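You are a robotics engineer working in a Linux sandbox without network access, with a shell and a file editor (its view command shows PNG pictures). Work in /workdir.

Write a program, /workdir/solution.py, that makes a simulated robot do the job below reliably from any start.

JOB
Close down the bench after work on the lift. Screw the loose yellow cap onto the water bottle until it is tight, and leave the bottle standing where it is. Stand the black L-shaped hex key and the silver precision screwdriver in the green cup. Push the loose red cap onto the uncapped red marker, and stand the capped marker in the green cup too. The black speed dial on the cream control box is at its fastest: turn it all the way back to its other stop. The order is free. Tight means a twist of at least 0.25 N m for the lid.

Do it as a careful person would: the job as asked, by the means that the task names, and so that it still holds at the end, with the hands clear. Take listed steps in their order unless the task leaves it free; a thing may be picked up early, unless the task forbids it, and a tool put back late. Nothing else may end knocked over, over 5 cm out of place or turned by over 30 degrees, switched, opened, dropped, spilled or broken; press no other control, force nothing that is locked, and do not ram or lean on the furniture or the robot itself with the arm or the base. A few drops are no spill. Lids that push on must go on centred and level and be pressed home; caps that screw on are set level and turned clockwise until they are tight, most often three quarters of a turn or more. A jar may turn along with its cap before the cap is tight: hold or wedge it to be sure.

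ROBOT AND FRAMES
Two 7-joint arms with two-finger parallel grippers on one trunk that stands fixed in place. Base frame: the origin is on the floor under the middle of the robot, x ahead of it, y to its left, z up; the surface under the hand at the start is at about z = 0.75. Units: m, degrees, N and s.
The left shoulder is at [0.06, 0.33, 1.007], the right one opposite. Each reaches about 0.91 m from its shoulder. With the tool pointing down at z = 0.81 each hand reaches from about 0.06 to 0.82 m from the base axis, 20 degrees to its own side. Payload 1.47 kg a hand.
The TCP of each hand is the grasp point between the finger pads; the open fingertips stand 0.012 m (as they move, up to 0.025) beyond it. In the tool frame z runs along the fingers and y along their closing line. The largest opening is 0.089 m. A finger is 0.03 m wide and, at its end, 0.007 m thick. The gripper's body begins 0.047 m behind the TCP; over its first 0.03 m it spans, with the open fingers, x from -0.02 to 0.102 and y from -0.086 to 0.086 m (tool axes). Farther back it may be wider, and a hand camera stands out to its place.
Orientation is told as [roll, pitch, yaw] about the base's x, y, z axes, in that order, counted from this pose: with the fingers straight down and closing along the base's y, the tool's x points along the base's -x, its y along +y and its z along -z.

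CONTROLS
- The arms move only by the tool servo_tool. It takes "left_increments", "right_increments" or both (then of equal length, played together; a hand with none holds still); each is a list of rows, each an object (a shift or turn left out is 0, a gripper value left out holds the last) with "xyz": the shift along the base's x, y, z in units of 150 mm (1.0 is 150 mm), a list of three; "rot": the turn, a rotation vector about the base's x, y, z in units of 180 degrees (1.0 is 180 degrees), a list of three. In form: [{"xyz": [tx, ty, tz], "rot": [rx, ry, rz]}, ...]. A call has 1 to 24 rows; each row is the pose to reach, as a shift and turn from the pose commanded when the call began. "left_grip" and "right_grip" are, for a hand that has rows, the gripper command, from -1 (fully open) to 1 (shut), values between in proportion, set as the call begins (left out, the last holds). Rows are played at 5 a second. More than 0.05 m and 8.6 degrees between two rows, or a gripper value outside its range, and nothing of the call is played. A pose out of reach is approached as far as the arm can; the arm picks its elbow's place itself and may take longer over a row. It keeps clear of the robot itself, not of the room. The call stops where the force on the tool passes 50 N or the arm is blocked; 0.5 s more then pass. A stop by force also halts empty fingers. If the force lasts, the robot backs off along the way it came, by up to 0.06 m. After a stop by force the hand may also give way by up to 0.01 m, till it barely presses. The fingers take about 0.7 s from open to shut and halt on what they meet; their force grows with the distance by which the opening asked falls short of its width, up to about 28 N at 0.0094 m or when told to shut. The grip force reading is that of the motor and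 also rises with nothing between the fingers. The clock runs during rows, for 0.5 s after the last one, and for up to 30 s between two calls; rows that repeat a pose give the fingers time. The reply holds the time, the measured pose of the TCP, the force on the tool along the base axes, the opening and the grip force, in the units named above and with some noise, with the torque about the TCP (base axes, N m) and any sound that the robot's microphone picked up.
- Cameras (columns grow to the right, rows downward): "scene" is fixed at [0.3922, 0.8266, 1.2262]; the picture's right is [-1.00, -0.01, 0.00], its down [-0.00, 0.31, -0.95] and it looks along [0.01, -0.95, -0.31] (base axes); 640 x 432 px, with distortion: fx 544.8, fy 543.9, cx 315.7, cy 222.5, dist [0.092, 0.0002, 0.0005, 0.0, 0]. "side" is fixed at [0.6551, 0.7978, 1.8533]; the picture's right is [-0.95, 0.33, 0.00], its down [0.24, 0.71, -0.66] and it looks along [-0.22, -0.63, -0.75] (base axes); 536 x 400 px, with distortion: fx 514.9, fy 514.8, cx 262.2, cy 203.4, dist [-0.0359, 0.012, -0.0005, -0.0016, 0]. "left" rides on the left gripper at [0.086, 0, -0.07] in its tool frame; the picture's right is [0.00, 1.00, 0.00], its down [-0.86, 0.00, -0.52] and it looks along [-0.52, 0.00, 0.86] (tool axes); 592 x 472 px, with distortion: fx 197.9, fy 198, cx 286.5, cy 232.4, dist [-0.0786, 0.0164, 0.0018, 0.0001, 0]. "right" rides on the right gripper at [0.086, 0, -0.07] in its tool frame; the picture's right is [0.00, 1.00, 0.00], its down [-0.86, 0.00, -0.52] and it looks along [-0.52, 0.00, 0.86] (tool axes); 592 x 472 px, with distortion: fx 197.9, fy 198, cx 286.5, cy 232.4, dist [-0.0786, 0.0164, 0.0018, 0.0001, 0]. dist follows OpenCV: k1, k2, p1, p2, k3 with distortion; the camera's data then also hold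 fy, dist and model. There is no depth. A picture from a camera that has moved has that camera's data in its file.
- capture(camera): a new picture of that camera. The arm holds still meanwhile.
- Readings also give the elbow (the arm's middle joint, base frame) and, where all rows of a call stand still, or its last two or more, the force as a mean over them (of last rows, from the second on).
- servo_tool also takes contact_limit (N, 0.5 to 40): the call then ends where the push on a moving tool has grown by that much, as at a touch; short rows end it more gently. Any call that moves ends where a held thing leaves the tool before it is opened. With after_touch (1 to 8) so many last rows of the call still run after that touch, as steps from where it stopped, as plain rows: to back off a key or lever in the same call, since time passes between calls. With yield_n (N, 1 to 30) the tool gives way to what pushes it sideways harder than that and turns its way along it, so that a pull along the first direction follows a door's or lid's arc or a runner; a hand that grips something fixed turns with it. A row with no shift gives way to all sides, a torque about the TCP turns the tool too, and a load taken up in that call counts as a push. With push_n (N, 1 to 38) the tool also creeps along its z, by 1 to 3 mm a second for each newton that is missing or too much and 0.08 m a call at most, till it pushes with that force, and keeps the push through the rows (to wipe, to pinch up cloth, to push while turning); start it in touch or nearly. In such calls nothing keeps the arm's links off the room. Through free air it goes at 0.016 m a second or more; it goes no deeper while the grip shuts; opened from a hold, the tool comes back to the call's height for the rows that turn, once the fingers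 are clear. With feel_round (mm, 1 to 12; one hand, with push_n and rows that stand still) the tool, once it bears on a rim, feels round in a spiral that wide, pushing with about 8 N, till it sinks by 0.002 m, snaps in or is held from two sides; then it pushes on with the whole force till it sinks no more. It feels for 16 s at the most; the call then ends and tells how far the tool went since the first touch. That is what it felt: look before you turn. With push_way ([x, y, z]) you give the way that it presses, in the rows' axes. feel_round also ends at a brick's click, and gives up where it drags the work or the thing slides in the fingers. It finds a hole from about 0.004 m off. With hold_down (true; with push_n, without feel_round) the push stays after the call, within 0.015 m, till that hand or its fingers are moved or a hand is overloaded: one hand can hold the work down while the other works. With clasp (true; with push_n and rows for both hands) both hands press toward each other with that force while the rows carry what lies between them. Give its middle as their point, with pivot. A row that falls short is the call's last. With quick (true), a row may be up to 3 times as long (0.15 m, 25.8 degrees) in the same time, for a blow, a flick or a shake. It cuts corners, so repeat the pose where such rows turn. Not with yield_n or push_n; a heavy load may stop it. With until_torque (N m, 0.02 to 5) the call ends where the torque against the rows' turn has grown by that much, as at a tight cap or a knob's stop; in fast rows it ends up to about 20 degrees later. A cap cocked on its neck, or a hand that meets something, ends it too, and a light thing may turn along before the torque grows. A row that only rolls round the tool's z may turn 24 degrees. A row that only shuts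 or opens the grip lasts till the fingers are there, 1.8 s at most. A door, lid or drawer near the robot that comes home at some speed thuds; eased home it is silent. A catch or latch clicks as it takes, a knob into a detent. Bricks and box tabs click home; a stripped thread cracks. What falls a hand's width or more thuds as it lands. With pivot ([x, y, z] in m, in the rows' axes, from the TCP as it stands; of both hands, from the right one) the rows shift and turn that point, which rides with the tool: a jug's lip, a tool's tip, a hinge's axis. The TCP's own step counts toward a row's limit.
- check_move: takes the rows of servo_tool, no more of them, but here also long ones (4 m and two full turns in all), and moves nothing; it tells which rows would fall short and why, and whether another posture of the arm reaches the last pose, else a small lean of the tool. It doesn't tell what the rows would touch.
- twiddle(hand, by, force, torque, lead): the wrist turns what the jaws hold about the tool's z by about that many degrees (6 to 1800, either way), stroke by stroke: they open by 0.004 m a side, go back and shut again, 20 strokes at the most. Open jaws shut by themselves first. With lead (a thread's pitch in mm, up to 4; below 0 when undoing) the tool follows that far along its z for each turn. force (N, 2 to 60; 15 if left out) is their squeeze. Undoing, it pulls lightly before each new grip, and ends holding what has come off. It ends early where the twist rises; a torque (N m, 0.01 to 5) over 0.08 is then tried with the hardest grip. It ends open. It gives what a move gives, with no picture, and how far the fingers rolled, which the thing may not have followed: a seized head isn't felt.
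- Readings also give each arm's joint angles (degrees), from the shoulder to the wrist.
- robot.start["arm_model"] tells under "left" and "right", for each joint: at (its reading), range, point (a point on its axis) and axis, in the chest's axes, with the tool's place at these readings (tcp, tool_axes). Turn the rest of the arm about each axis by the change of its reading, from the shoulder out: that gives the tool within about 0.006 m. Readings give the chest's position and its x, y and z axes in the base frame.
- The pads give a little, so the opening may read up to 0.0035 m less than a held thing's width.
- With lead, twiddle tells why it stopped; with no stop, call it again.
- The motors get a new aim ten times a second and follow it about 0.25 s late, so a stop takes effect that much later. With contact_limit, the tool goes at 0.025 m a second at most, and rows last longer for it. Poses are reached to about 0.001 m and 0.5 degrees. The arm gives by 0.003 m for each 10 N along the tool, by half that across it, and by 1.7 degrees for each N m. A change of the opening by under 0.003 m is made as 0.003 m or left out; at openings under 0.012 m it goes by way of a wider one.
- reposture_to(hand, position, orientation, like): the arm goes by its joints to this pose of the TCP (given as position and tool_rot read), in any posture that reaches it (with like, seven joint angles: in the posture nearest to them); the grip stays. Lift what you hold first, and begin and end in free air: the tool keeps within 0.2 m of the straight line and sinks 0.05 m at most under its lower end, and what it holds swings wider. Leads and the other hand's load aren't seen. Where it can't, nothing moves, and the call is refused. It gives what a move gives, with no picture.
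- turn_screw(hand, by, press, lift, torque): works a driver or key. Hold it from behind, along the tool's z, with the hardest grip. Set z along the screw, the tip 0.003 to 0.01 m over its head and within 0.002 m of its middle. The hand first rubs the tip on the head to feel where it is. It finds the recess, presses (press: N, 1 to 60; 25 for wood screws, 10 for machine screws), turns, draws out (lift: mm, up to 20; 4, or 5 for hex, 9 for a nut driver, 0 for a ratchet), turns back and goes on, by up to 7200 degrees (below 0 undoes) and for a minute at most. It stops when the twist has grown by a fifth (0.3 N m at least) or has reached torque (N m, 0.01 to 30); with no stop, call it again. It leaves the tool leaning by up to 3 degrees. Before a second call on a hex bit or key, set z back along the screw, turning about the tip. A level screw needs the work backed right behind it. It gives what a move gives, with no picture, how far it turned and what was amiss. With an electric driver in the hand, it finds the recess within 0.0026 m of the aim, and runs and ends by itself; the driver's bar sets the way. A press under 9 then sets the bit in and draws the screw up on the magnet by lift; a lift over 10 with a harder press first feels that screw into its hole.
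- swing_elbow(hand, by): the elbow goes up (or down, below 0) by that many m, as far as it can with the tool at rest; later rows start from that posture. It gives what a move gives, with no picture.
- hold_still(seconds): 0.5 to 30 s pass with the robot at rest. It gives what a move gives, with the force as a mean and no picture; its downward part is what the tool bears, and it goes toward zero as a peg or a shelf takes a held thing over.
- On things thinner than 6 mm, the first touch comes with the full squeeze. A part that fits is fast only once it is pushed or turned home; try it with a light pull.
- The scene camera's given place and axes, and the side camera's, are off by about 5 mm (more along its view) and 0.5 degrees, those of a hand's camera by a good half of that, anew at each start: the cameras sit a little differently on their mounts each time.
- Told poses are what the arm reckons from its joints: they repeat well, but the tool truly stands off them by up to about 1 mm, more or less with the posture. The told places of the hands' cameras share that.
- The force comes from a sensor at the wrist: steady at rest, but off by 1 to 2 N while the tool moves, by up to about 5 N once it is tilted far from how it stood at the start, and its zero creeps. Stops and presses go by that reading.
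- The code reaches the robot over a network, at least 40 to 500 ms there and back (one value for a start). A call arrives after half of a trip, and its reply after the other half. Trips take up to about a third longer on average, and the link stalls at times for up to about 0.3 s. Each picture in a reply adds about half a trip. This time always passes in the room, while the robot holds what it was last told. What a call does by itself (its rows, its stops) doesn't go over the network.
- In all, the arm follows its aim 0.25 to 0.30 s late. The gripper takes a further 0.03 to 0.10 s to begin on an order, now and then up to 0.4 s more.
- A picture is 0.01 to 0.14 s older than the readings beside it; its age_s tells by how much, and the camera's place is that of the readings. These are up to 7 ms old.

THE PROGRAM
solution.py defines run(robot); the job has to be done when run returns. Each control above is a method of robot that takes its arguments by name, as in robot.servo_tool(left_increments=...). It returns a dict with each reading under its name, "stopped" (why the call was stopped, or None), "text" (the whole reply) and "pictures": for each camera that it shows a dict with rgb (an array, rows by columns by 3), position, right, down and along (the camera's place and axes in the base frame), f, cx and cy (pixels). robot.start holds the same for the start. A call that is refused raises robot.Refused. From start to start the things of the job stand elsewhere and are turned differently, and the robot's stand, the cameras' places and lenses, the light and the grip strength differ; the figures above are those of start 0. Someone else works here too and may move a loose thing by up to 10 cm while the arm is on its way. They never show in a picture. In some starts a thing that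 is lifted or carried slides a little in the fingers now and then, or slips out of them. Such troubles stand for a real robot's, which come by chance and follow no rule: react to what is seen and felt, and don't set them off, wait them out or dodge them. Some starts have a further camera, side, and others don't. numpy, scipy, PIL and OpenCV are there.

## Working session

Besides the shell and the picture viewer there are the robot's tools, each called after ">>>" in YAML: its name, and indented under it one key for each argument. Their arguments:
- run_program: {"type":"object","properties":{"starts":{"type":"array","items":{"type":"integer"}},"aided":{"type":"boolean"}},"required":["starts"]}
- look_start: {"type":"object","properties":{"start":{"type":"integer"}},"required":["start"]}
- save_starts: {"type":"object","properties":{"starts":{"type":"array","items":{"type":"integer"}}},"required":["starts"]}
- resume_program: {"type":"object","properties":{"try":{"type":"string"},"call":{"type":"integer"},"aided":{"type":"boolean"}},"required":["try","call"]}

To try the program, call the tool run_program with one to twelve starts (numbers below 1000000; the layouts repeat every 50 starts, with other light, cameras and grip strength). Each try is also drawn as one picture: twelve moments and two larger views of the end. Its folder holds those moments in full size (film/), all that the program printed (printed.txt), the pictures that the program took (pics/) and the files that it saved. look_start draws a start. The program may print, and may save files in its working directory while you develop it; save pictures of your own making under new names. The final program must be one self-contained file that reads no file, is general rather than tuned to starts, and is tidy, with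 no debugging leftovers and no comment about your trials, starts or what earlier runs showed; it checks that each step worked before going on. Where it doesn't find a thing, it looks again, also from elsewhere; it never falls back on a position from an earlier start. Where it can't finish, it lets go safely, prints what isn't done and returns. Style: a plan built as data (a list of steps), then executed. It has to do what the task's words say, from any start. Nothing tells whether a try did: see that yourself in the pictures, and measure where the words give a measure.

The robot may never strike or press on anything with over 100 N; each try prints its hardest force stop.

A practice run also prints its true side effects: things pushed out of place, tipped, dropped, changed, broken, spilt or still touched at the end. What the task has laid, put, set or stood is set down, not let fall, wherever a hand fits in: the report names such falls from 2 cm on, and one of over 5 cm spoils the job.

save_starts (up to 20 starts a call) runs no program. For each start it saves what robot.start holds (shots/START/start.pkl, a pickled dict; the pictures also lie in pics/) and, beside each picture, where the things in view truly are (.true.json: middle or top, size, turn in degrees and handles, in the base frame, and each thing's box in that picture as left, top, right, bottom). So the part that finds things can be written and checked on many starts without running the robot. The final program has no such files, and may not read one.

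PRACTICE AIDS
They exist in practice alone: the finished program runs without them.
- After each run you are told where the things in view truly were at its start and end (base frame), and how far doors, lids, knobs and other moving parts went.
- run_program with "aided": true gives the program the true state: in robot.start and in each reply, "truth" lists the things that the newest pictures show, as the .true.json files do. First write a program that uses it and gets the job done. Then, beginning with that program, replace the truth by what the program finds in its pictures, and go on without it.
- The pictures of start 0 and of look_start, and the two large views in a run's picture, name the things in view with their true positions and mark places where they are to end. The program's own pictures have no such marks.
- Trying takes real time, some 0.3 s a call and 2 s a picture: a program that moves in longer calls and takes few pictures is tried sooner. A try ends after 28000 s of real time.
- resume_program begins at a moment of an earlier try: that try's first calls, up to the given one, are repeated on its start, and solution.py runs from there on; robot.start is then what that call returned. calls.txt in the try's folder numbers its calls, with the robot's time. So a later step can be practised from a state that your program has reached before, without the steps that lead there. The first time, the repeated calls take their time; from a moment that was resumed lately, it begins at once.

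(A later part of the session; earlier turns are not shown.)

```bash
cd /workdir; cat src/e_bench.py
```

```text
# ---------------------------------------------------------------- what is where, and getting about

PARKED = {hand: tool((0.3, 0.52 * SIDE[hand], 1.08), 70.0 * SIDE[hand]) for hand in HANDS}
LOOKOUTS = [((0.42, 0.3, 1.05), 80.0), ((0.55, 0.16, 1.05), 10.0), ((0.36, 0.12, 1.05), 120.0),
            ((0.56, 0.4, 1.05), 30.0), ((0.33, 0.42, 1.05), -40.0), ((0.42, 0.1, 1.05), -30.0)]
HOVER = 0.07
TALL = ("bottle", "closed bottle", "cup")
WIDTHS = {"lid": 2 * LID_RADIUS, "cap": 2 * PEN_RADIUS, "marker": 2 * PEN_RADIUS, "capped marker": 2 * PEN_RADIUS,
          "key": 2 * KEY_RADIUS, "screwdriver": 0.015}


def near(T, name, reach=0.14):
    x, y, _ = at(T, SHAPES[name].middle)
    return x - reach, x + reach, y - reach, y + reach


def apart(name, A, B):
    """How far the thing's outline lies apart between two of its poses."""
    return np.linalg.norm(apply(A, SHAPES[name].outline) - apply(B, SHAPES[name].outline), axis=1).max()


class Bench:
    """Keeps track of the things, looks at them and moves the hands among them."""

    def __init__(self, robot):
        self.rig, self.random = Rig(robot), np.random.default_rng(0)
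        self.loose = ["cup", "box", "bottle", "marker", "lid", "cap", "screwdriver", "key"]
        self.things, self.in_cup, self.held, self.fallen, self.lost = {}, {}, {}, set(), []
        self.top, self.clutter, self.earlier, self.wood = None, np.zeros((0, 3)), [], dict.fromkeys(HANDS, WOOD)
        self.first_pictures = {hand: [robot.start["pictures"][hand]] for hand in HANDS}
        self.mounts = {hand: np.linalg.inv(self.rig.pose(hand)) @ told_camera(self.first_pictures[hand][0])
                       for hand in HANDS}
        self.first_stances = [self.stance(hand, self.first_pictures[hand][0]) for hand in HANDS]

    def carrier(self, name):
        return next((hand for hand, (load, _) in self.held.items() if load == name), None)

    def carried(self, hand):
        return self.rig.pose(hand) @ self.held[hand][1]

    def poses(self):
        """Where each thing is whose place is known."""
        in_cup = {name: self.things["cup"] @ T for name, T in self.in_cup.items() if "cup" in self.things}
        return {**self.things, **in_cup, **{name: self.carried(hand) for hand, (name, _) in self.held.items()}}

    def missing(self):
        return [name for name in self.loose if name not in self.poses() and name not in self.in_cup]

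    def join(self, first, second, whole):
        """Notes that two things have become one."""
        self.loose = [name for name in self.loose if name not in (first, second)] + [whole]
        self.things.pop(second, None)
        if first in self.things:
            self.things[whole] = self.things.pop(first)

    # ---- looking

    def stance(self, hand, picture):
        """A picture with the pose of its hand, and the pieces of that hand and of the other arm."""
        own, other = ([apply(self.rig.pose(h), piece) for piece in gripper_outlines(self.rig.opening(h))]
                      for h in (hand, OTHER[hand]))
        spheres = self.rig.spheres(OTHER[hand])
        other += [skin(sphere[None] * (1, 1, 1, 1.15), 40) for sphere in spheres[spheres[:, 3] > 0.02]]
        return hand, picture, self.rig.pose(hand), own, other

    def view(self, hand, picture, T, own, other):
        view = View(picture, T @ self.mounts[hand], self.wood[hand], other).hiding(before=own)
        view.cues()
        self.wood[hand] = view.wood
        if self.top is not None:
            view.back_with(self.top)
        return view

    def look(self, hand):
        return self.view(*self.stance(hand, self.rig.picture(hand)))

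    def without_others(self, views, name=None, *beside):
        """The views without the robot and the known things, as far as they can hide or resemble the one named."""
        poses, cues, cleared = self.poses(), SHAPES[name].cues if name else (), []
        parts = [(part.cue, apply(T, part.outline)) for other, T in poses.items()
                 if other != name and other not in beside for part in SHAPES[other].parts]
        for view in views:
            far = view.depth(apply(poses[name], SHAPES[name].outline)).mean() if name in poses else np.inf
            alike, before, behind = [], [], []
            for cue, piece in parts + [("", piece) for piece in view.other_arm]:
                (alike if cue in cues else behind if view.depth(piece).min() > far else before).append(piece)
            cleared.append(view.hiding(alike, before, behind))
        return cleared

    def refit(self, name, views, *beside):
        """Finds a thing again at or near its last place; forgets it if it is not there."""
        views, last = self.without_others(views, name, *beside), self.things.pop(name)
        T = search(name, views, self.top, self.earlier, near(last, name), last)
        if T is not None:
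            self.things[name] = T
        return T

    def notice_changes(self, views, *but):
        """Follows any thing that the views show to have left its place."""
        for name, last in list(self.things.items()):
            shape = SHAPES[name]
            clear = [] if name in but else self.without_others(views, name)
            if (any(patch.shares.min() > 0.5 for patch in patches_of(shape, last, clear, 0.9))
                    and match_of(shape, last, clear, 1.6) < 0.6 * shape.least_match):
                T = search(name, clear, self.top, self.earlier, near(last, name), last)
                self.things[name] = last if T is None else T

    def lookout_stances(self, lookout):
        (x, y, z), camera_side = lookout
        stances = []
        for hand in HANDS:
            goal = tool((x, y * SIDE[hand], z), camera_side * SIDE[hand])
            if hand not in self.held and self.go(hand, goal[None], FULL_OPEN) is not None:
                stances.append(self.stance(hand, self.rig.picture(hand)))
        return stances

    def first_views(self):
        """Looks over the bench, and learns from that how the cameras sit and where the bench ends."""
        stances = self.first_stances + self.lookout_stances(LOOKOUTS[0]) + self.lookout_stances(LOOKOUTS[1])
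        for hand in HANDS:
            pictures = [picture for h, picture, *_ in stances if h == hand]
            self.mounts[hand] = find_mount(pictures, self.mounts[hand], self.rig.opening(hand))
        views = [self.view(*stance) for stance in stances]
        self.top = find_bench_top(self.without_others(views))
        for view in views:
            view.back_with(self.top)
        return views

    def survey(self, lookalike=()):
        """Looks from one place after another until every loose thing is found, but not in the look-alike pieces."""
        first = self.top is None
        views, lookouts = (self.first_views(), LOOKOUTS[2:]) if first else ([], LOOKOUTS)
        for lookout in [None] * first + lookouts:
            if lookout:
                views += [self.view(*stance) for stance in self.lookout_stances(lookout)]
                self.notice_changes(views[-2:])
            for name in self.missing() if views else []:
                clear = [view.hiding(alike=lookalike) for view in self.without_others(views, name)]
                T = search(name, clear, self.top, self.earlier)
                if T is not None:
                    self.things[name] = T
                if T is not None and not self.earlier:
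                    own = cKDTree(apply(T, SHAPES[name].spheres[:, :3]))
                    self.clutter = self.clutter[own.query(self.clutter)[0] > 0.025]
            if not self.missing():
                break
        self.lost = self.missing()
        if first:
            views = self.without_others(views)
            self.clutter = np.concatenate([find_clutter(views), fence_of(self.top)])
            known = [piece for name, T in self.things.items() for piece in pieces_of(name, T)]
            self.earlier = [view.hiding(alike=known) for view in views[:6]] if not self.missing() else []

    def look_elsewhere(self, name):
        """Takes a thing that can't be got at for a look-alike, if it is then found in another place."""
        last, self.earlier = self.locate(name), []
        del self.things[name]
        self.survey(pieces_of(name, last))
        self.things.setdefault(name, last)

    def locate(self, name):
        if name not in self.things:
            self.survey()
        if name not in self.things:
            raise Trouble(f"the {name} is not to be seen")
        return self.things[name]

    def watch(self, hand, point, leans, distances, merit_of=None):
        """A view of the point from this hand, or None; merit_of tells how good each direction of sight is."""
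        sides, lean, distance = self.random.uniform(*np.transpose([(-180, 180), leans, distances]), (400, 3)).T
        poses = tool(point, sides, lean) @ pose(-distance[:, None] * Z)
        eyes = at(poses, self.mounts[hand][:3, 3])
        sights = unit(point - eyes)
        merits = self.space(hand).merits(poses, 0.03) - 8 * distance + (merit_of(sights) if merit_of else 0.0)
        tall = [self.rig.spheres(OTHER[hand])] + [moved_spheres(T, SHAPES[name].spheres[::20])
                                                  for name, T in self.things.items() if name in TALL]
        rays = np.pad(np.linspace(eyes, point, 8, axis=1)[:, :5], ((0, 0), (0, 0), (0, 1)))
        merits -= 4 * (least_gap(rays, np.concatenate(tall)) < 0.02)
        behind = point + sights * (TABLE - point[2]) / np.minimum(sights[:, 2:], -0.01)
        merits -= 3 * (inset(self.top, behind) < min(0.08, point[2] - TABLE))
        return None if self.go(hand, poses[best_first(merits, 6)], 0.06) is None else self.look(hand)

    def refit_load(self, hand, views, *beside):
        """Finds how the load really sits: it can have slid between the pads, or turned on them."""
        name, grip = self.held[hand]
        shape, plain = (SHAPES["lid in hand"], 0.65) if name == "lid" else (SHAPES[name], 0.8)
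        T, views = self.rig.pose(hand), self.without_others(views, name, *beside)
        pinch = pose((0, 0, fingertip(WIDTHS[name]) - 0.008))
        x, y, z = T[:3, :3].T

        def fit(slid):
            fitted = refine(shape, T @ slid, views, (0.002 * x, 0.0008 * y, 0.002 * z),
                            (0.008 * x, 0.05 * y, 0.008 * z), (np.linalg.inv(slid) @ pinch)[:3, 3])
            return match_of(shape, fitted, views), np.linalg.inv(T) @ fitted

        match, slid = fit(grip)
        if match < plain:
            slides = [pinch @ pose((dx, 0, dz)) @ turn(Y, angle) @ np.linalg.inv(pinch) @ grip
                      for dx, dz in ((0, 0), (-0.008, 0), (0.008, 0), (0, 0.008), (0, -0.008))
                      for angle in (0, -8, 8, -17, 17, -28, 28, -40, 40)]
            other = fit(max(slides, key=lambda slide: match_of(shape, T @ slide, views, 2.0)))
            match, slid = other if other[0] > match + 0.1 else (match, slid)
        if match > 0.7 * shape.least_match:
            self.held[hand] = name, slid
        return match

    # ---- moving

    def space(self, hand, leave_out=(), opening=None, loaded=True):
        """What this hand has to keep clear of, but for the things or the other hand that are left out."""
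        name, grip = self.held.get(hand, (None, None))
        base = np.r_[self.rig.arms[OTHER[hand]].shoulder, 0.0] + [(0, 0, 0, 0.155), (0, 0, -0.17, 0.1)]
        spheres = [moved_spheres(T, SHAPES[thing].spheres) for thing, T in self.poses().items()
                   if thing not in leave_out and thing != name]
        spheres += [base] + ([] if OTHER[hand] in leave_out else [self.rig.spheres(OTHER[hand])])
        load = None
        if name and loaded:
            load = moved_spheres(grip, SHAPES[name].spheres[::1 + len(SHAPES[name].spheres) // 60])
        return Space(self.rig.arms[hand], np.concatenate([skin(np.concatenate(spheres)), self.clutter]),
                     self.rig.opening(hand) if opening is None else opening, load)

    def check_loads(self):
        for hand, (name, _) in list(self.held.items()):
            if self.rig.opening(hand) < 0.45 * WIDTHS[name]:
                del self.held[hand]
                self.fallen.add(name)
                self.rig.call("hold_still", seconds=3.0)
                raise Trouble(f"the {name} slipped from the fingers")

    def play(self, hand, path, opening=None, **options):
        """Moves a hand, and makes sure afterwards that neither hand has lost its load."""
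        stopped = self.rig.play(hand, path, opening, **options)
        self.check_loads()
        return stopped

    def line(self, hand, goal, opening=None, step=0.04, **options):
        path = between(self.rig.pose(hand), goal, step)
        return self.play(hand, np.concatenate([path, path[-1:]]), opening, **options)

    def shift(self, hand, by, **options):
        return self.line(hand, shifted(self.rig.pose(hand), by), **options)

    def fingers(self, hand, opening):
        self.play(hand, self.rig.pose(hand)[None], opening)

    def release(self, hand, by=0.012):
        self.held.pop(hand, None)
        self.fingers(hand, self.rig.opening(hand) + by)

    def press(self, hand, way, force, rows=1, **options):
        self.play(hand, np.array([self.rig.pose(hand)] * rows), push_n=force, push_way=list(way), **options)

    def travel(self, hand, space, goal, onward, opening, most_drift):
        """Goes to the goal by rows, or with no most_drift by way of a swing aloft; False if there is no way."""
        start, posture = self.rig.pose(hand), self.rig.joints(hand)
        if most_drift:
            path = space.route(start, posture, goal, onward, most_drift)
            if path is None or not self.rig.gets_through(hand, np.concatenate([path, onward])):
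                return False
            stopped = self.play(hand, path, opening)
        else:
            legs = space.detour(start, posture, goal, onward)
            if legs is None or not self.rig.gets_through(hand, legs[0]):
                return False
            stopped = self.play(hand, legs[0], opening)
            swung = not stopped and self.rig.reposture(hand, legs[2][0], legs[1])
            self.check_loads()
            if not stopped and not (swung and self.rig.gets_through(hand, np.concatenate([legs[2], onward]))):
                return False
            stopped = stopped or self.play(hand, legs[2])
        shift, spin = difference(self.rig.pose(hand), goal)
        if stopped or np.linalg.norm(shift) > 0.008 or np.linalg.norm(spin) > 0.07:
            raise Trouble(f"the {hand} hand did not get through: {stopped or 'it fell short'}")
        return True

    def get_clear(self, hand):
        """Moves a hand that is hemmed in to a freer place nearby; False if it is free as it is, or finds no way."""
        space, start, posture = self.space(hand), self.rig.pose(hand), self.rig.joints(hand)
        if space.way_aloft(start, posture):
            return False
        sizes = self.random.random((800, 1))
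        shifts = self.random.uniform((-0.2, -0.2, 0.02), (0.2, 0.2, 0.2), (800, 3)) * sizes
        spins = Rotation.from_rotvec(self.random.normal(0.0, 0.4, (800, 3)) * sizes).as_matrix()
        goals = pose(start[:3, 3] + shifts, spins @ start[:3, :3])
        merits = space.merits(goals) + 10 * shifts[:, 2] - 5 * shifts @ unit(start[:3, 3] - space.arm.shoulder)
        for goal in goals[best_first(merits, 300)]:
            path = between(start, goal, 0.02)
            if (space.is_free(np.array([start, goal]), min(0.004, space.hand_gaps(start) - 0.002))
                    and space.passage(posture, path) is not None and self.rig.gets_through(hand, path)):
                return not self.play(hand, path, contact_limit=6.0)
        return False

    def go(self, hand, goals, opening=None, onward=lambda k: np.zeros((0, 4, 4))):
        """Takes the hand to the first of the goals to which there is a way; gives its number, or None."""
        manners = [(np.pi,), (None,)] if hand in self.held else [(1.0, None), (np.pi,)]
        for _ in range(4 if len(goals) else 0):
            space = self.space(hand, opening=opening)
            for drifts, k in itertools.product(manners, range(len(goals))):
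                if any(self.travel(hand, space, goals[k], onward(k), opening, drift) for drift in drifts):
                    return k
            if not self.get_clear(hand):
                break
        return None

    def park(self, hand):
        if np.linalg.norm(difference(self.rig.pose(hand), PARKED[hand])[0]) > 0.1:
            self.go(hand, shifted(PARKED[hand], np.array([0 * Z, 0.08 * Z, 0.08 * X])))

    def make_way(self, hand, point):
        """Leaves room for the other hand to work at the point. A load stays low, and well over the bench."""
        if hand not in self.held:
            return self.park(hand)
        space, now = self.space(hand), self.rig.pose(hand)
        x, y, spin = self.random.uniform((0.36, -0.1, -180), (0.68, 0.52, 180), (700, 3)).T
        poses = pose(np.stack([x, y * SIDE[hand], 0 * x], -1)) @ turn(Z, spin) @ pose(rotation=now[:3, :3])
        poses = np.concatenate([now[None], shifted(poses, (TABLE + HOVER - space.lowest(poses))[:, None] * Z)])
        lane = np.pad(np.linspace(self.rig.arms[OTHER[hand]].shoulder, point, 8), ((0, 0), (0, 1)))
        arm = np.concatenate([moved_spheres(poses, space.all), space.arm.link_spheres(space.arm.solve(poses)[0])], 1)
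        room = least_gap(arm * (1, 1, 0, 1), lane * (1, 1, 0, 1))
        shift, spin = difference(now, poses)
        merits = (space.merits(poses, 0.03) + 40 * np.minimum(room, 0.2) - 3 * np.linalg.norm(shift, axis=1)
                  - 0.4 * np.linalg.norm(spin, axis=1) - 3 * (inset(self.top, poses[:, :3, 3]) < 0.1))
        if room[0] < 0.18 and merits.argmax() > 0:
            self.go(hand, poses[best_first(merits, 4)])
```

```bash
cd /workdir; cat src/f_handling.py; cat dev/debug.py
```

```text
# ---------------------------------------------------------------- picking up and setting down

@dataclass
class Hold:
    """How a lying thing may be taken: the least, best and most of each measure."""
    along: tuple            # the place on its axis
    lean: tuple             # the fingers' lean toward its free end, degrees
    free_end: float         # 1 or -1: the way along its axis to the end that sticks out of the hand
    roll: float = 12.0


HOLDS = {
    "key": [Hold((0.077, 0.084, 0.087), (36.0, 47.0, 56.0), -1.0, roll=0.0),
            Hold((0.011, 0.012, 0.015), (36.0, 45.0, 52.0), 1.0, roll=0.0)],
    "screwdriver": [Hold((0.095, 0.109, 0.115), (15.0, 38.0, 50.0), -1.0)],
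    "marker": [Hold((0.012, 0.036, 0.052), (-15.0, 10.0, 45.0), 1.0)],
    "capped marker": [Hold((0.008, 0.015, 0.024), (20.0, 42.0, 55.0), 1.0),
                      Hold((0.111, 0.12, 0.127), (20.0, 42.0, 55.0), -1.0)],
    "cap": [Hold((0.03, 0.037, 0.042), (15.0, 35.0, 55.0), -1.0)],
    "lid": [Hold((0.013, 0.014, 0.015), (50.0, 55.0, 58.0), -1.0, roll=0.0)],
}
UPRIGHT_HOLDS = {"lid": (0.0055, 50.0), "cap": (0.023, 25.0)}       # the fingertips' height, the most lean
PLAY = 0.016                                                        # by which the fingers open wider than a thing
HOLLOW = 0.2                                                        # the least hollowness of an open end


def centred(grip):
    """The grip after the pads have brought the thing's axis into the plane between them."""
    axis, point = grip[:3, 2], at(grip, (0, 0, max(0.0, -grip[:3, 3] @ grip[:3, 2])))
    hinge = unit(np.cross(axis, axis * (1, 0, 1)) + 1e-12)
    return shifted(turned(grip, point, hinge, np.degrees(abs(np.arcsin(axis[1])))), -point[1] * Y)


def awkwardness(T):
    """How far a tool pose is from pointing down with its fingers side by side."""
    return T[2, 2] + 2 * abs(T[2, 1])


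class Handler(Bench):
    """Takes things from the bench and sets them down on it."""

    def grasps(self, name, T, anyhow=False, count=500):
        """Tool poses that take the resting thing, and how well each agrees with its hold."""
        random = self.random
        if not SHAPES[name].has_heading(T):
            height, most = UPRIGHT_HOLDS[name]
            lean = random.uniform(-25, most, count) * (random.random(count) < 0.6)
            if T[2, 2] < 0 and not anyhow:
                lean, height = random.uniform(50, 58, count), height - 0.003
            poses = straddle(T[:3, 3], random.uniform(-180, 180, count), lean, 0.0, WIDTHS[name], TABLE + height)
            return poses, -0.05 * abs(lean)
        holds, length = HOLDS[name], np.ptp(SHAPES[name].outline[:, 2])
        if anyhow:
            along = (min(0.012, 0.4 * length), 0.5 * length, min(max(length - 0.008, 0.6 * length), 0.11))
            lean = (0.0, 38.0 * (name == "key"), 8.0 if name == "lid" else 52.0)
            holds = [Hold(along, lean, end, holds[0].roll) for end in (1.0, -1.0)]
        poses, merits = [], []
        for rank, hold in enumerate(holds):
            along, lean = random.triangular(*hold.along, count), random.uniform(hold.lean[0], hold.lean[2], count)
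            roll = hold.roll * random.uniform(-1, 1, count) * (random.random(count) < 0.5)
            poses.append(straddle(T[:3, 3] + along[:, None] * T[:3, 2], bearing(hold.free_end * T[:3, 2]), lean, roll,
                                  WIDTHS[name] + PLAY, TABLE + (0.0018 if name == "key" else 0.003)))
            merits.append(-25 * abs(along - hold.along[1]) - 0.02 * abs(lean - hold.lean[1]) - 0.06 * abs(roll)
                          - 0.5 * rank)
        return np.concatenate(poses), np.concatenate(merits)

    def choose_grasps(self, name, hands, suits, anyhow, failed):
        """Hands and grasps, the best first; suits tells how well a hand and grip serve what comes next."""
        T, choices = self.locate(name), []
        poses, merits = self.grasps(name, T, anyhow)
        for hand in hands:
            space = self.space(hand, [name, OTHER[hand]], WIDTHS[name] + PLAY)
            total = merits + space.merits(poses)
            best = best_first(total, 40)
            for k in best[np.isfinite(space.merits(shifted(poses[best], HOVER * Z)))][::3]:
                later = suits(hand, np.linalg.inv(poses[k]) @ T) if suits else 0.0
                choices.append((total[k] + later - failed.count(hand), hand, poses[k]))
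        return [choice[1:] for choice in sorted(choices, key=lambda choice: -choice[0]) if np.isfinite(choice[0])]

    def hover_over(self, name, choices):
        """Takes a hand over the thing for one of the grasps; gives the hand and its grip, or None."""
        for hand in dict.fromkeys(hand for hand, _ in choices):
            self.make_way(OTHER[hand], self.things[name][:3, 3])
            grasps = np.array([grasp for h, grasp in choices if h == hand][:5])
            k = self.go(hand, shifted(grasps, HOVER * Z), WIDTHS[name] + PLAY, lambda k: grasps[k][None])
            if k is not None:
                return hand, np.linalg.inv(grasps[k]) @ self.things[name]
        return None

    def close_in(self, hand, name, grip):
        """Lowers the open fingers round the thing, looking on the way; False if it is no longer there."""
        for height in (0.024, 0.0):
            last, views = self.things[name], [self.look(hand)]
            self.notice_changes(views, name)
            T = self.refit(name, views)
            if T is None or apart(name, last, T) > 0.015:
                return False
            grasp = T @ np.linalg.inv(grip)
            if self.space(hand, [name]).hand_gaps(grasp) < 0.001:
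                return False
            self.line(hand, shifted(grasp, (self.rig.pose(hand) - grasp)[2, 3] * Z))
            self.line(hand, shifted(grasp, height * Z), step=0.005 if height else 0.003, contact_limit=4.0)
            if self.rig.pose(hand)[2, 3] > grasp[2, 3] + height + 0.003:
                return False
        return True

    def grip(self, hand, name):
        """Shuts the fingers on the thing between them; opens them again and gives False if they miss it."""
        if name == "key":
            self.fingers(hand, 0.013)
            self.press(hand, -Z, 3.0, rows=8)
        self.fingers(hand, 0.0)
        if abs(self.rig.opening(hand) - WIDTHS[name]) > min(0.004, 0.4 * WIDTHS[name]):
            self.fingers(hand, WIDTHS[name] + PLAY)
            return False
        self.held[hand] = name, centred(np.linalg.inv(self.rig.pose(hand)) @ self.things.pop(name))
        return True

    def find_mouth(self, name, hands):
        """Looks at the ends of a fallen lid or cap and gives its pose the open end at the origin; False if unsure."""
        shape, hollows, views = SHAPES[name], {}, []
        length, lies = shape.outline[:, 2].max(), shape.has_heading(self.locate(name))
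        for height, way in ((0.0, -1.0), (length, 1.0)):
            end, outward = at(self.locate(name), height * Z), way * self.things[name][:3, 2]
            wanted = -unit(outward + 0.6 * Z)
            for hand in sorted(hands, key=lambda hand: -SIDE[hand] * end[1]) if outward[2] > -0.9 else []:
                self.make_way(OTHER[hand], end)
                view = self.watch(hand, end, (-20, 55), (0.06, 0.14), lambda sights: 12 * sights @ wanted)
                if view:
                    views.append(view)
                    if self.refit(name, views) is not None and unit(view.camera[:3, 3] - end) @ outward > 0.4:
                        hollows[way] = hollowness(view, self.things[name], height, WIDTHS[name] / 2)
                    break
        if not hollows or lies != shape.has_heading(self.locate(name)):
            return False
        if hollows.get(1.0, HOLLOW) > hollows.get(-1.0, HOLLOW):
            self.things[name] = end_for_end(shape, self.things[name])
        return True

    def take(self, name, hands, suits=None, anyhow=False, lift=HOVER):
        """Picks a thing up, first setting it right way up or in a better place if need be; gives the hand."""
        free, failed, moves = [hand for hand in HANDS if hand not in self.held], [], 0
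        for _ in range(10):
            upset = (name in UPRIGHT_HOLDS and not anyhow
                     and (name in self.fallen or SHAPES[name].has_heading(self.locate(name))))
            if upset and not self.find_mouth(name, free):
                continue
            upward = self.locate(name)[2, 2]
            righting = upset and upward < (0.5 if name == "lid" else -0.5)
            choices = self.choose_grasps(name, *((free, None) if righting else (hands, suits)), anyhow, failed)
            reached = self.hover_over(name, choices)
            if reached is None and (anyhow or moves == 3):
                break
            if reached is None:
                moves += 1
                self.move_aside(name, free)
                continue
            hand, grip = reached
            taken = self.close_in(hand, name, grip) and self.grip(hand, name)
            self.shift(hand, (lift if taken else HOVER) * Z, step=0.02)
            if not taken:
                failed.append(hand)
            elif righting:
                self.set_down(hand, SHAPES[name].rests[int(upward < -0.5)])
            else:
                return hand
        self.look_elsewhere(name)
        raise Trouble(f"found no way to pick up the {name}")

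    def move_aside(self, name, hands):
        """Brings a thing to a better place. Upright fingers hold the thin key badly, so it is slid if it can be."""
        hand = self.take(name, hands, anyhow=True, lift=0.0015 if name == "key" else HOVER)
        if name != "key" or not self.slide(hand):
            self.set_down(hand)

    def good_places(self, hand, rests, costs=0.0):
        """The resting poses for the load that are roomy and from where it is easy to take again, the best first."""
        name, grip = self.held[hand]
        shape, opening = SHAPES[name], WIDTHS[name] + PLAY
        space = self.space(hand, [OTHER[hand]], opening)
        outlines = apply(rests, shape.outline[::6])
        room, from_edge = space.tree.query(outlines + 0.02 * Z)[0].min(-1), inset(self.top, outlines).min(-1)
        merits = (space.merits(rests @ np.linalg.inv(grip)) + 40 * np.minimum(room, 0.11)
                  + 50 * np.minimum(from_edge, 0.1) - costs)
        best = best_first(np.where(from_edge > 0.02, merits, -np.inf), 150)
        grasps, liking = self.grasps(name, rests[0], count=40)
        again = rests[best] @ np.linalg.inv(rests[0]) @ grasps[liking.argmax()]
        merits[best] += np.max([self.space(h, [name, OTHER[h]], opening, loaded=False).merits(again) for h in HANDS]
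                               + [np.full(len(best), -3.0)], 0)
        return rests[best[best_first(merits[best], 30)]]

    def leave_at(self, hand, rest):
        """Lowers the load until it rests, lets go and looks where it is."""
        name, grip = self.held[hand]
        self.line(hand, shifted(rest @ np.linalg.inv(grip), -0.004 * Z), step=0.003, contact_limit=3.0)
        self.things[name] = rest
        self.release(hand, PLAY)
        self.shift(hand, HOVER * Z, step=0.02)
        self.refit(name, [self.look(hand)])

    def slide(self, hand):
        """Takes the load just over the bench to a better place nearby; False if there is no clear way to one."""
        name, grip = self.held[hand]
        start, T, space = self.rig.pose(hand), self.carried(hand), self.space(hand)
        *shift, spin = self.random.uniform((-0.13, -0.13, 0.0, -100), (0.13, 0.13, 0.0, 100), (600, 4)).T
        rests = shifted(turned(T, start[:3, 3], Z, spin), np.transpose(shift) - 0.0015 * Z)
        for rest in self.good_places(hand, rests, 6 * np.linalg.norm(shift, axis=0) + 0.005 * abs(spin)):
            path = between(start, shifted(rest @ np.linalg.inv(grip), 0.0015 * Z), 0.012, 5.0)
            if (space.is_free(path, min(0.006, space.hand_gaps(start) - 0.001))
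                    and space.passage(self.rig.joints(hand), path) is not None and self.rig.gets_through(hand, path)):
                self.play(hand, path)
                self.leave_at(hand, shifted(self.carried(hand), -0.0015 * Z))
                return True
        return False

    def set_down(self, hand, rest=None):
        """Lays the load on a free place in front of the robot."""
        name, grip = self.held[hand]
        shape, count = SHAPES[name], 600
        spins = turn(Z, np.arange(0, 360, 5.0) if shape.round else [0.0])
        rests = [T for rest in (shape.rests if rest is None else [rest]) for T in rest @ spins]
        rest = min(rests, key=lambda rest: awkwardness(rest @ np.linalg.inv(grip)))
        moves = (pose(self.random.uniform((0.42, -0.35, 0.0), (0.62, 0.35, 0.0), (count, 3)))
                 @ turn(Z, self.random.uniform(-180, 180, count)))
        rests = self.good_places(hand, moves @ shifted(rest, -at(rest, shape.middle) * (1, 1, 0)))[:6]
        goals = rests @ np.linalg.inv(grip)
        if len(goals):
            self.make_way(OTHER[hand], goals[0, :3, 3])
        k = self.go(hand, shifted(goals, 0.04 * Z), onward=lambda k: goals[k][None])
        if k is None:
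            raise Trouble(f"found no place to set down the {name}")
        self.notice_changes([self.look(hand)])
        self.leave_at(hand, rests[k])


# ================================================================ DEV ONLY
import pickle as _pk, time as _time, functools as _ft, traceback as _tb
_D = dict(n=0, truth={}, job=None, depth=0, t0=_time.time(), ncall=0, pend=[])
_TN = {'cup': 'plastic cup', 'bottle': 'water bottle', 'closed bottle': 'water bottle', 'box': 'speed dial', 'lid': 'lid',
       'marker': 'permanent marker', 'capped marker': 'permanent marker', 'cap': 'marker cap',
       'screwdriver': 'precision screwdriver', 'key': 'hex key'}
_log = open('log.txt', 'w')
def _p(*a):
    j = _D['job']; t = j.rig.state.get('t', 0) if j else 0
    print('%3d %5.0f' % (_D['ncall'], t), ' ' * _D['depth'] + ' '.join(str(x) for x in a), file=_log, flush=True)
def _r(v, k=1000, d=1): return np.round(np.asarray(v, float) * k, d).tolist()
def _centre(name, T):
    if name == 'box': return at(T, (0, -0.0027, 0.054))
    if name == 'capped marker': return at(T, (0, 0, 0.059))
    if name == 'screwdriver': return at(T, (0, 0, 0.0865))
    if name in ('bottle', 'closed bottle'): return at(T, (0, 0, 0.1065))
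    return at(T, SHAPES[name].middle)
def _err(name, T):
    t = _D['truth'].get(_TN[name])
    if T is None: return 'None (true %s)' % (t and t['centre'])
    s = 'at %s' % _r(_centre(name, T), 1000, 0)
    if t:
        s += ' err %s' % _r(_centre(name, T) - t['centre'])
        if name == 'box': s += ' head %.1f dialyaw %s' % (bearing(T[:3, 0]), t.get('now'))
        elif SHAPES[name].has_heading(T) and abs(T[2, 2]) < 0.3:
            s += ' dyaw %.1f' % ((bearing(T[:3, 2]) - t['yaw'] - {'key': 180, 'screwdriver': 0}.get(name, 90) + 180) % 360 - 180)
        else: s += ' tilt %.0f/%s' % (np.degrees(np.arccos(min(1, abs(T[2, 2])))), t.get('tilt'))
    return s
def _flush():
    j = _D['job']
    for n, view in _D['pend']:
        im = cv2.resize(view.rgb.astype(np.uint8)[..., ::-1], None, fx=2, fy=2, interpolation=cv2.INTER_CUBIC)
        for name, T in j.poses().items():
            for piece in pieces_of(name, T):
                if view.depth(piece).min() > 0.01:
                    h = cv2.convexHull(np.round(np.clip(view.project(piece) * 2 + 0.5, -4000, 4000) * 16).astype(np.int32))
                    cv2.polylines(im, [h], True, (255, 0, 255), 1, cv2.LINE_AA, 4)
        cv2.imwrite('o%03d.jpg' % n, im, [cv2.IMWRITE_JPEG_QUALITY, 85])
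    _D['pend'] = []
_call = Rig.call
def _call2(self, name, **k):
    if name != 'capture' and _D['job'] and _D['pend']: _flush()
    before = {h: self.pose(h) for h in HANDS}
    _D['ncall'] += 1
    try: r = _call(self, name, **k)
    except Trouble as e:
        _p('  . REFUSED', e, k.get('hand') and (np.degrees(self.joints(k['hand'])).round().tolist(), np.round(k['like']).tolist(), _r(self.pose(k['hand'])[:3, 3], 1000, 0), _r(k['position'], 1000, 0))); raise
    for t in r.get('truth', []) if name == 'capture' else []: _D['truth'][t['name']] = t
    if name == 'servo_tool':
        h = 'left' if 'left_increments' in k else 'right'
        opts = {a: b for a, b in k.items() if 'increments' not in a}
        for a in r:
            if 'leant' in a: _p('LEANT', a)
        if r['stopped'] or r.get('heard') or 'out of reach' in r['text'] or set(opts) - {'contact_limit', h + '_grip'} or opts.get(h + '_grip') == 1:
            _p('  .', h[0], len(k[h + '_increments']), 'rows', {a: np.round(b, 2).tolist() for a, b in opts.items()}, '->', _r(self.pose(h)[:3, 3]), 'op', _r(self.opening(h)),
               'F', r[h + '_ft_force'], 'M', r[h + '_moment'], str(r['stopped'])[:40], r.get('heard', ''), [str(v)[:110] for a, v in r.items() if 'out of reach' in a])
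    if name == 'check_move' and any('fall short' in a for a in r): _p('  . check', r['text'][:130])
    if name == 'reposture_to': _p('  . repost', k['hand'][0], r['stopped'], np.round(np.degrees(self.joints(k['hand'])) - k['like']).tolist())
    return r
Rig.call = _call2
def _wrap(cls, name, after=None, enter=True):
    f = getattr(cls, name)
    def w(s, *a, **k):
        _D['job'] = s
        if enter: _p(name, *[x for x in a if isinstance(x, (str, float))])
        _D['depth'] += enter
        try: r = f(s, *a, **k)
        except Trouble as e:
            if enter and not hasattr(e, 'told'): e.told = _p('TROUBLE', e)
            raise
        except Exception as e:
            if not hasattr(e, 'told'): e.told = _p('CRASH', _tb.format_exc()[-1200:])
            raise
        finally: _D['depth'] -= enter
        if after: after(s, r, *a)
        return r
    setattr(cls, name, w)
_stance = Bench.stance
def _stance2(s, hand, picture):
    r = _stance(s, hand, picture); n = picture['n'] = _D['ncall'] + (900 if _D['ncall'] == 0 and hand == 'right' else 0)
    d = {k: v for k, v in s.__dict__.items() if k not in ('rig', 'first_pictures', 'first_stances', 'spots', 'earlier')}
    _pk.dump(dict(job=d, state={k: v for k, v in s.rig.state.items() if k not in ('pictures', 'text')}, stance=r, truth=dict(_D['truth'])), open('s%03d.pkl' % n, 'wb'))
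    return r
Bench.stance = _stance2
_wrap(Bench, 'view', lambda s, v, h, p, *a: _D['pend'].append((p['n'], v)), False)
def _after_survey(s, r, *a):
    for n in s.loose: _p('  found', n, _err(n, s.poses().get(n)))
    _p('  clutter', len(s.clutter), 'top', np.round(s.top, 2).tolist()); _pk.dump(s.clutter, open('clutter.pkl', 'wb'))
_wrap(Bench, 'survey', _after_survey)
_wrap(Bench, 'refit', lambda s, r, n, *v: _p('refit', n, _err(n, r)), False)
_wrap(Job, 'refit_bottle', lambda s, r, v: _p('neck', _err('bottle', r)), False)
_wrap(Bench, 'refit_load', lambda s, r, h, *a: _p('load', s.held[h][0], 'match %.2f' % r, _err(s.held[h][0], s.carried(h)), 'grip', _r(s.held[h][1][:3, 3]), _r(s.held[h][1][:3, 2], 1, 2)), False)
_wrap(Bench, 'go', lambda s, r, h, g, *a: r is None and _p('NO ROUTE', h, len(g)), False)
_wrap(Job, 'read_dial', lambda s, r, h: _p('dial', r, s.dial), False)
_wrap(Job, 'find_in_cup', lambda s, r, n, *a: _p('in cup', n, 'sure %.2f' % r[0], _err(n, s.things['cup'] @ r[1])), False)
_wrap(Job, 'cap_gap', lambda s, r, *a: _p('gap %.1f' % (1e3 * r)), False)
_wrap(Job, 'lid_on_neck', lambda s, r: _p('lid on neck', _err('lid', r)), False)
_wrap(Job, 'sits_well', lambda s, r, T: _p('sits', r, _r(T[:3, 3] - s.things['bottle'][:3, 3]), 'tilt %.1f' % np.degrees(np.arccos(min(1, T[2, 2])))), False)
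_wrap(Job, 'turn_lid', lambda s, r, h, a: _p('turned', r, round(s.lid_turn), 'twist %.2f' % (s.rig.moment(h)[2] - a)), False)
_wrap(Job, 'find_mouth', lambda s, r, n, h: _p('mouth', r, n, _r(s.things[n][:3, 2], 1, 2), _D['truth'].get(_TN[n])))
_hol = hollowness
def hollowness(*a):
    r = _hol(*a); _p('hollowness %.2f' % r); return r
_wrap(Job, 'look_at_cap', lambda s, r, *a: _p('cap in marker frame', _r((np.linalg.inv(r[0]) @ r[1])[:3, 3]), _r((np.linalg.inv(r[0]) @ r[1])[:3, 2], 1, 3)), False)
for _n in ('get_clear', 'take', 'close_in', 'set_down', 'slide', 'close_bottle', 'hold_bottle', 'seat_lid', 'grip_lid', 'lift_lid', 'turn_dial', 'cap_marker', 'push_cap', 'keep_capped_marker',
           'stand_in_cup', 'aim_over_cup', 'check_in_cup', 'recover', 'let_go', 'withdraw'):
    if hasattr(Job, _n): _wrap(Job, _n)
_run = run
def run(robot):
    try: _run(robot)
    except Exception:
        _p(_tb.format_exc()); print(_tb.format_exc()[-900:])
    _flush(); _p('END wall %.0f cpu %.0f' % (_time.time() - _D['t0'], _time.process_time()))
```

```bash
cd /workdir; W=200 dev/L 033_start66 "stand_in_cup key" 70; cat dev/L dev/N dev/why.py
```

```text
 81  185 stand_in_cup key
 81  185  take key
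 87  210  close_in right key
 88  210  refit key at [393,306,753] err [0.2,-0.4,0.8] dyaw 0.5
 91  214  refit key at [393,306,753] err [0.4,-0.1,0.8] dyaw 0.5
 95  223  . r 8 rows {push_n: 3,push_way: [-0,-0,-1]} -> [427.3,275.7,779.7] op 13.2 F [0,-1.7,3] M [0,0.14,0.08] 
 96  229  . r 1 rows {right_grip: 1.0} -> [427.7,276.2,779.5] op 6.0 F [1,-0.2,2.5] M [0.03,0.15,0.1] 
 97  231  aim_over_cup right
106  248  load key match 0.60 at [586,284,921] err [-6.1,-2.1,1] tilt 17/106 grip [16.9,1.6,98.8] [-0.38,-0.02,-0.92]
106  248  refit cup at [555,290,800] err [0.7,0.1,0] tilt 0/0
107  250  . r 5 rows {} -> [551.6,289.5,971] op 5.2 F [0.3,0,-0.4] M [0.02,0.04,0.03] None  [row 2 (row 2: the arm is stretched; short by 0.003 m and 4.0 degrees)]
108  252  . r 21 rows {cl: 3.0} -> [550.8,287.1,960.7] op 5.2 F [0.9,-0.2,-0.5] M [0.03,0.13,0.05] None  [row 3 (row 3: the arm is stretched; short by 0.005 m and 1.0 degrees)]
109  254  . r 24 rows {cl: 2.0} -> [550.5,285,947.3] op 5.2 F [1,-0.3,0.4] M [0.05,0.11,0.05] None  [row 10 (row 10: the arm is stretched; short by 0.003 m and 0.0 degrees)]
110  257  . r 24 rows {cl: 2.0} -> [549.9,283.7,934.1] op 5.2 F [1,-0.5,-0.2] M [0.07,0.15,0.06] None  [row 10 (row 10: the arm is stretched; short by 0.003 m and 1.0 degrees)]
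111  260  . r 24 rows {cl: 2.0} -> [548.9,282,923.4] op 5.2 F [1.2,-0.2,-0.1] M [0.04,0.18,0.04] None  [row 8 (row 8: the arm is stretched; short by 0.003 m and 0.0 degrees)]
112  261  aim_over_cup right
115  270  NO ROUTE right 0
115  270  set_down right
115  270  NO ROUTE right 0
115  270  TROUBLE found no place to set down the key
115  270 recover
115  270 stand_in_cup key
115  270  aim_over_cup right
122  282  load key match 0.53 at [586,291,941] err [-7,-4.2,3.8] tilt 29/119 grip [-24.7,1.6,99.5] [0.1,-0.01,-1]
122  282  refit cup at [556,289,800] err [0.3,-0.6,0] tilt 0/0
123  284  . r 5 rows {} -> [545.3,286.3,986] op 5.2 F [1.2,-0.1,-0.3] M [0.03,0.17,0.04] None  [row 1 (row 1: the arm is stretched; short by 0.003 m and 6.0 degrees)]
124  286  . r 22 rows {cl: 3.0} -> [544.8,284.4,982.1] op 5.2 F [0.9,-0.3,-0.1] M [0.04,0.13,0.04] None  [row 2 (row 2: the arm is stretched; short by 0.007 m and 2.0 degrees)]
125  288  . r 24 rows {cl: 2.0} -> [543.6,282.4,974.6] op 5.2 F [1.1,-0.5,-0.5] M [0.08,0.16,0.05] None  [row 6 (row 6: the arm is stretched; short by 0.003 m and 1.0 degrees)]
126  290  . r 24 rows {cl: 2.0} -> [542.4,280.1,968] op 5.2 F [0.8,-0.8,-0.3] M [0.11,0.12,0.06] None  [row 6 (row 6: the arm is stretched; short by 0.004 m and 1.0 degrees)]
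127  292  . r 24 rows {cl: 2.0} -> [541.6,277.8,961] op 5.2 F [1.1,-0.1,0] M [0.02,0.18,0.05] None  [row 6 (row 6: the arm is stretched; short by 0.004 m and 1.0 degrees)]
128  294  . r 6 rows {cl: 2.0} -> [539.8,275.5,954.7] op 5.2 F [1,-0.3,-0.1] M [0.05,0.15,0.04] None  [row 6 (row 6: the arm is stretched; short by 0.003 m and 0.0 degrees)]
129  295  aim_over_cup right
139  317  load key match 0.55 at [550,288,916] err [-0.9,3.5,7.4] tilt 21/79 grip [-26.2,1.6,100.8] [0.1,-0.01,-0.99]
139  317  refit cup at [556,290,800] err [0.2,0,0] tilt 0/0
142  327  . r 14 rows {cl: 2.0} -> [554.7,281.8,872] op 5.2 F [1,-0.5,0.5] M [0.03,0.15,0.08] ST7 the force  []
145  331  check_in_cup key right
150  341  refit cup at [556,290,800] err [0.3,0.1,0] tilt 0/0
150  341  in cup key sure 0.62 at [559,295,797] err [-0.9,-0.3,-0.1] tilt 25/116
150  341 stand_in_cup screwdriver
150  341  take screwdriver
156  367  close_in left screwdriver
157  367  refit screwdriver at [390,-125,758] err [-0.4,-0.8,-0.5] dyaw -0.2
160  372  refit screwdriver at [389,-125,758] err [-0.5,-1,-0.5] dyaw -0.2
163  378  . l 1 rows {left_grip: 1.0} -> [373.5,-149.8,781.5] op 16.0 F [-0.6,-0.2,0] M [0.08,-0.04,0.03] 
164  380  aim_over_cup left
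172  398  load screwdriver match 0.65 at [547,308,959] err [0.5,1.1,4] tilt 8/82 grip [74.8,0.7,88.2] [-0.79,-0.01,-0.62]
172  398  refit cup at [557,290,800] err [0.7,-0.1,0] tilt 0/0
175  409  . l 14 rows {cl: 2.0} -> [556,290.3,871.1] op 16.0 F [0.1,-0.1,0.4] M [0.03,0.04,-0.01] ST11 the force  []
178  413  check_in_cup screwdriver left
185  428  refit cup at [556,291,800] err [0.2,0.6,0] tilt 0/0
185  428  in cup screwdriver sure 0.82 at [550,297,840] err [-0.5,1.4,2.6] tilt 3/90
185  428  in cup key sure 0.55 at [559,295,797] err [-0.7,0.5,-0.3] tilt 25/116
185  428 cap_marker
185  428  take marker
189  442  close_in right marker
190  442  refit marker at [500,49,759] err [1.3,-0.6,0] dyaw 0.0
193  447  refit marker at [500,50,759] err [1,-0.4,0] dyaw -0.1
196  453  . r 1 rows {right_grip: 1.0} -> [481,49.8,779.7] op 17.6 F [1.5,-0.3,0] M [0.04,0.23,0.03] 
197  455  take cap
201  464  close_in left cap
202  464  refit cap at [420,211,773] err [0,-0.1,0] tilt 0/0
205  469  refit cap at [420,211,773] err [-0.3,0.2,0] tilt 0/0
208  476  . l 1 rows {left_grip: 1.0} -> [419.4,211.4,798] op 18.4 F [0.7,0.4,-0.4] M [-0.07,0.13,-0.01] 
218  496  load marker match 0.82 at [484,73,894] err [1,1,0.7] dyaw -106.3 grip [-42.1,-0.1,11.4] [0.98,0,0.21]
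218  496  load cap match 0.83 at [549,158,925] err [0.1,0.3,-1.1] dyaw -176.7 grip [-0.4,-0.2,48.5] [0.02,0.01,-1]
218  496  cap in marker frame [1.4,3,147.6] [-0.013,0.044,0.999]
221  500  cap in marker frame [0.1,-0.7,125.1] [-0,0.007,1]
224  502  cap in marker frame [0.3,-0.2,125.3] [-0.002,-0.005,1]
225  504  push_cap right left
225  504  gap 35.7
#!/bin/bash
# dev/L rundir [from-pattern] [n]
grep -v "clutter\|  found\|\. check\|repost . None" runs/$1/log.txt | sed 's/stopped in row \([0-9]*\) ([a-z]* hand): /ST\1 /; s/None  \[\]$//; s/\.0\([],]\)/\1/g; s/, /,/g; s/'"'"'//g; s/contact_limit/cl/; s/   */  /g' | cut -c1-${W:-150} | awk -v p="${2:-.}" '$0~p{f=1} f' | head -${3:-70}
#!/bin/bash
# dev/N prefix : anything out of the ordinary
for d in runs/$1_*; do r=${d#runs/}; echo "== $r $(grep -c . $d/log.txt) $(grep -h 'turned ' $d/log.txt | sed 's/.*turned//' | tr '\n' ' ') $(grep -h 'END' $d/log.txt | sed 's/.*END//')"
grep -h "TROUBLE\|LEANT\|CRASH\|set_down\|lift_lid\|REFUSED\|None (true\|thud\|NO ROUTE\|dial False\|get_clear\|mouth\|push_cap.*\|feel_round.*way..[^-]" $d/log.txt | grep -v "push_cap" | sed 's/\.0\([],]\)/\1/g; s/, /,/g; s/   */ /g' | cut -c1-${W:-70} | head -${H:-12}
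python3 - $d/log.txt <<'P'
import re,sys
for l in open(sys.argv[1]):
    m=re.search(r'(refit|load|neck|in cup|lid on neck|found) (.*)err \[(.*?)\]',l)
    if m:
        e=[abs(float(x)) for x in m[3].split(',')]; lim=12 if m[1] in('in cup',) else 9 if m[1]=='found' else 5
        if max(e)>lim and 'box' not in l: print('  big',re.sub(' +',' ',l.strip())[:110])
n=open(sys.argv[1]).read()
k={w:n.count(w) for w in('push_cap','feel_round','close_in','aim_over_cup','grip_lid')}
if k['push_cap']>1 or k['feel_round']>1 or k['aim_over_cup']>3: print('  ',k)
P
done
"""why.py run look hand : why no route leaves this pose"""
exec(open('dev/off.py').read())
r,n,hand=sys.argv[1],int(sys.argv[2]),sys.argv[3]
job,vs=job_at(r,n); sp=job.space(hand); T=job.rig.pose(hand); q=job.rig.joints(hand); arm=sp.arm
print('T',mm(T[:3,3]),'z',T[:3,2].round(2),'q',np.degrees(q).round(),'comfort %.2f'%arm.comfort(q),'hand gap %.4f link gap %.4f'%(sp.hand_gaps(T),sp.link_gaps(q[None])[0]), 'held',{h:v[0] for h,v in job.held.items()})
print('range',np.degrees(arm.low).round(),np.degrees(arm.high).round())
for name,by in dict(up=Z,back=unit((arm.shoulder-T[:3,3])*(1,1,0)),tool=-T[:3,2]).items():
    out=[]
    for d in (0.02,0.05,0.1,0.2):
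        path=between(T,shifted(T,d*by),0.02); P=arm.follow(q,path)
        out.append('%.2f: hand %.3f link %s'%(d,sp.hand_gaps(path).min(),None if P is None else '%.3f'%sp.link_gaps(P).min()))
    print(name,out)
print('aloft',sp.way_aloft(T,q) is not None)
```

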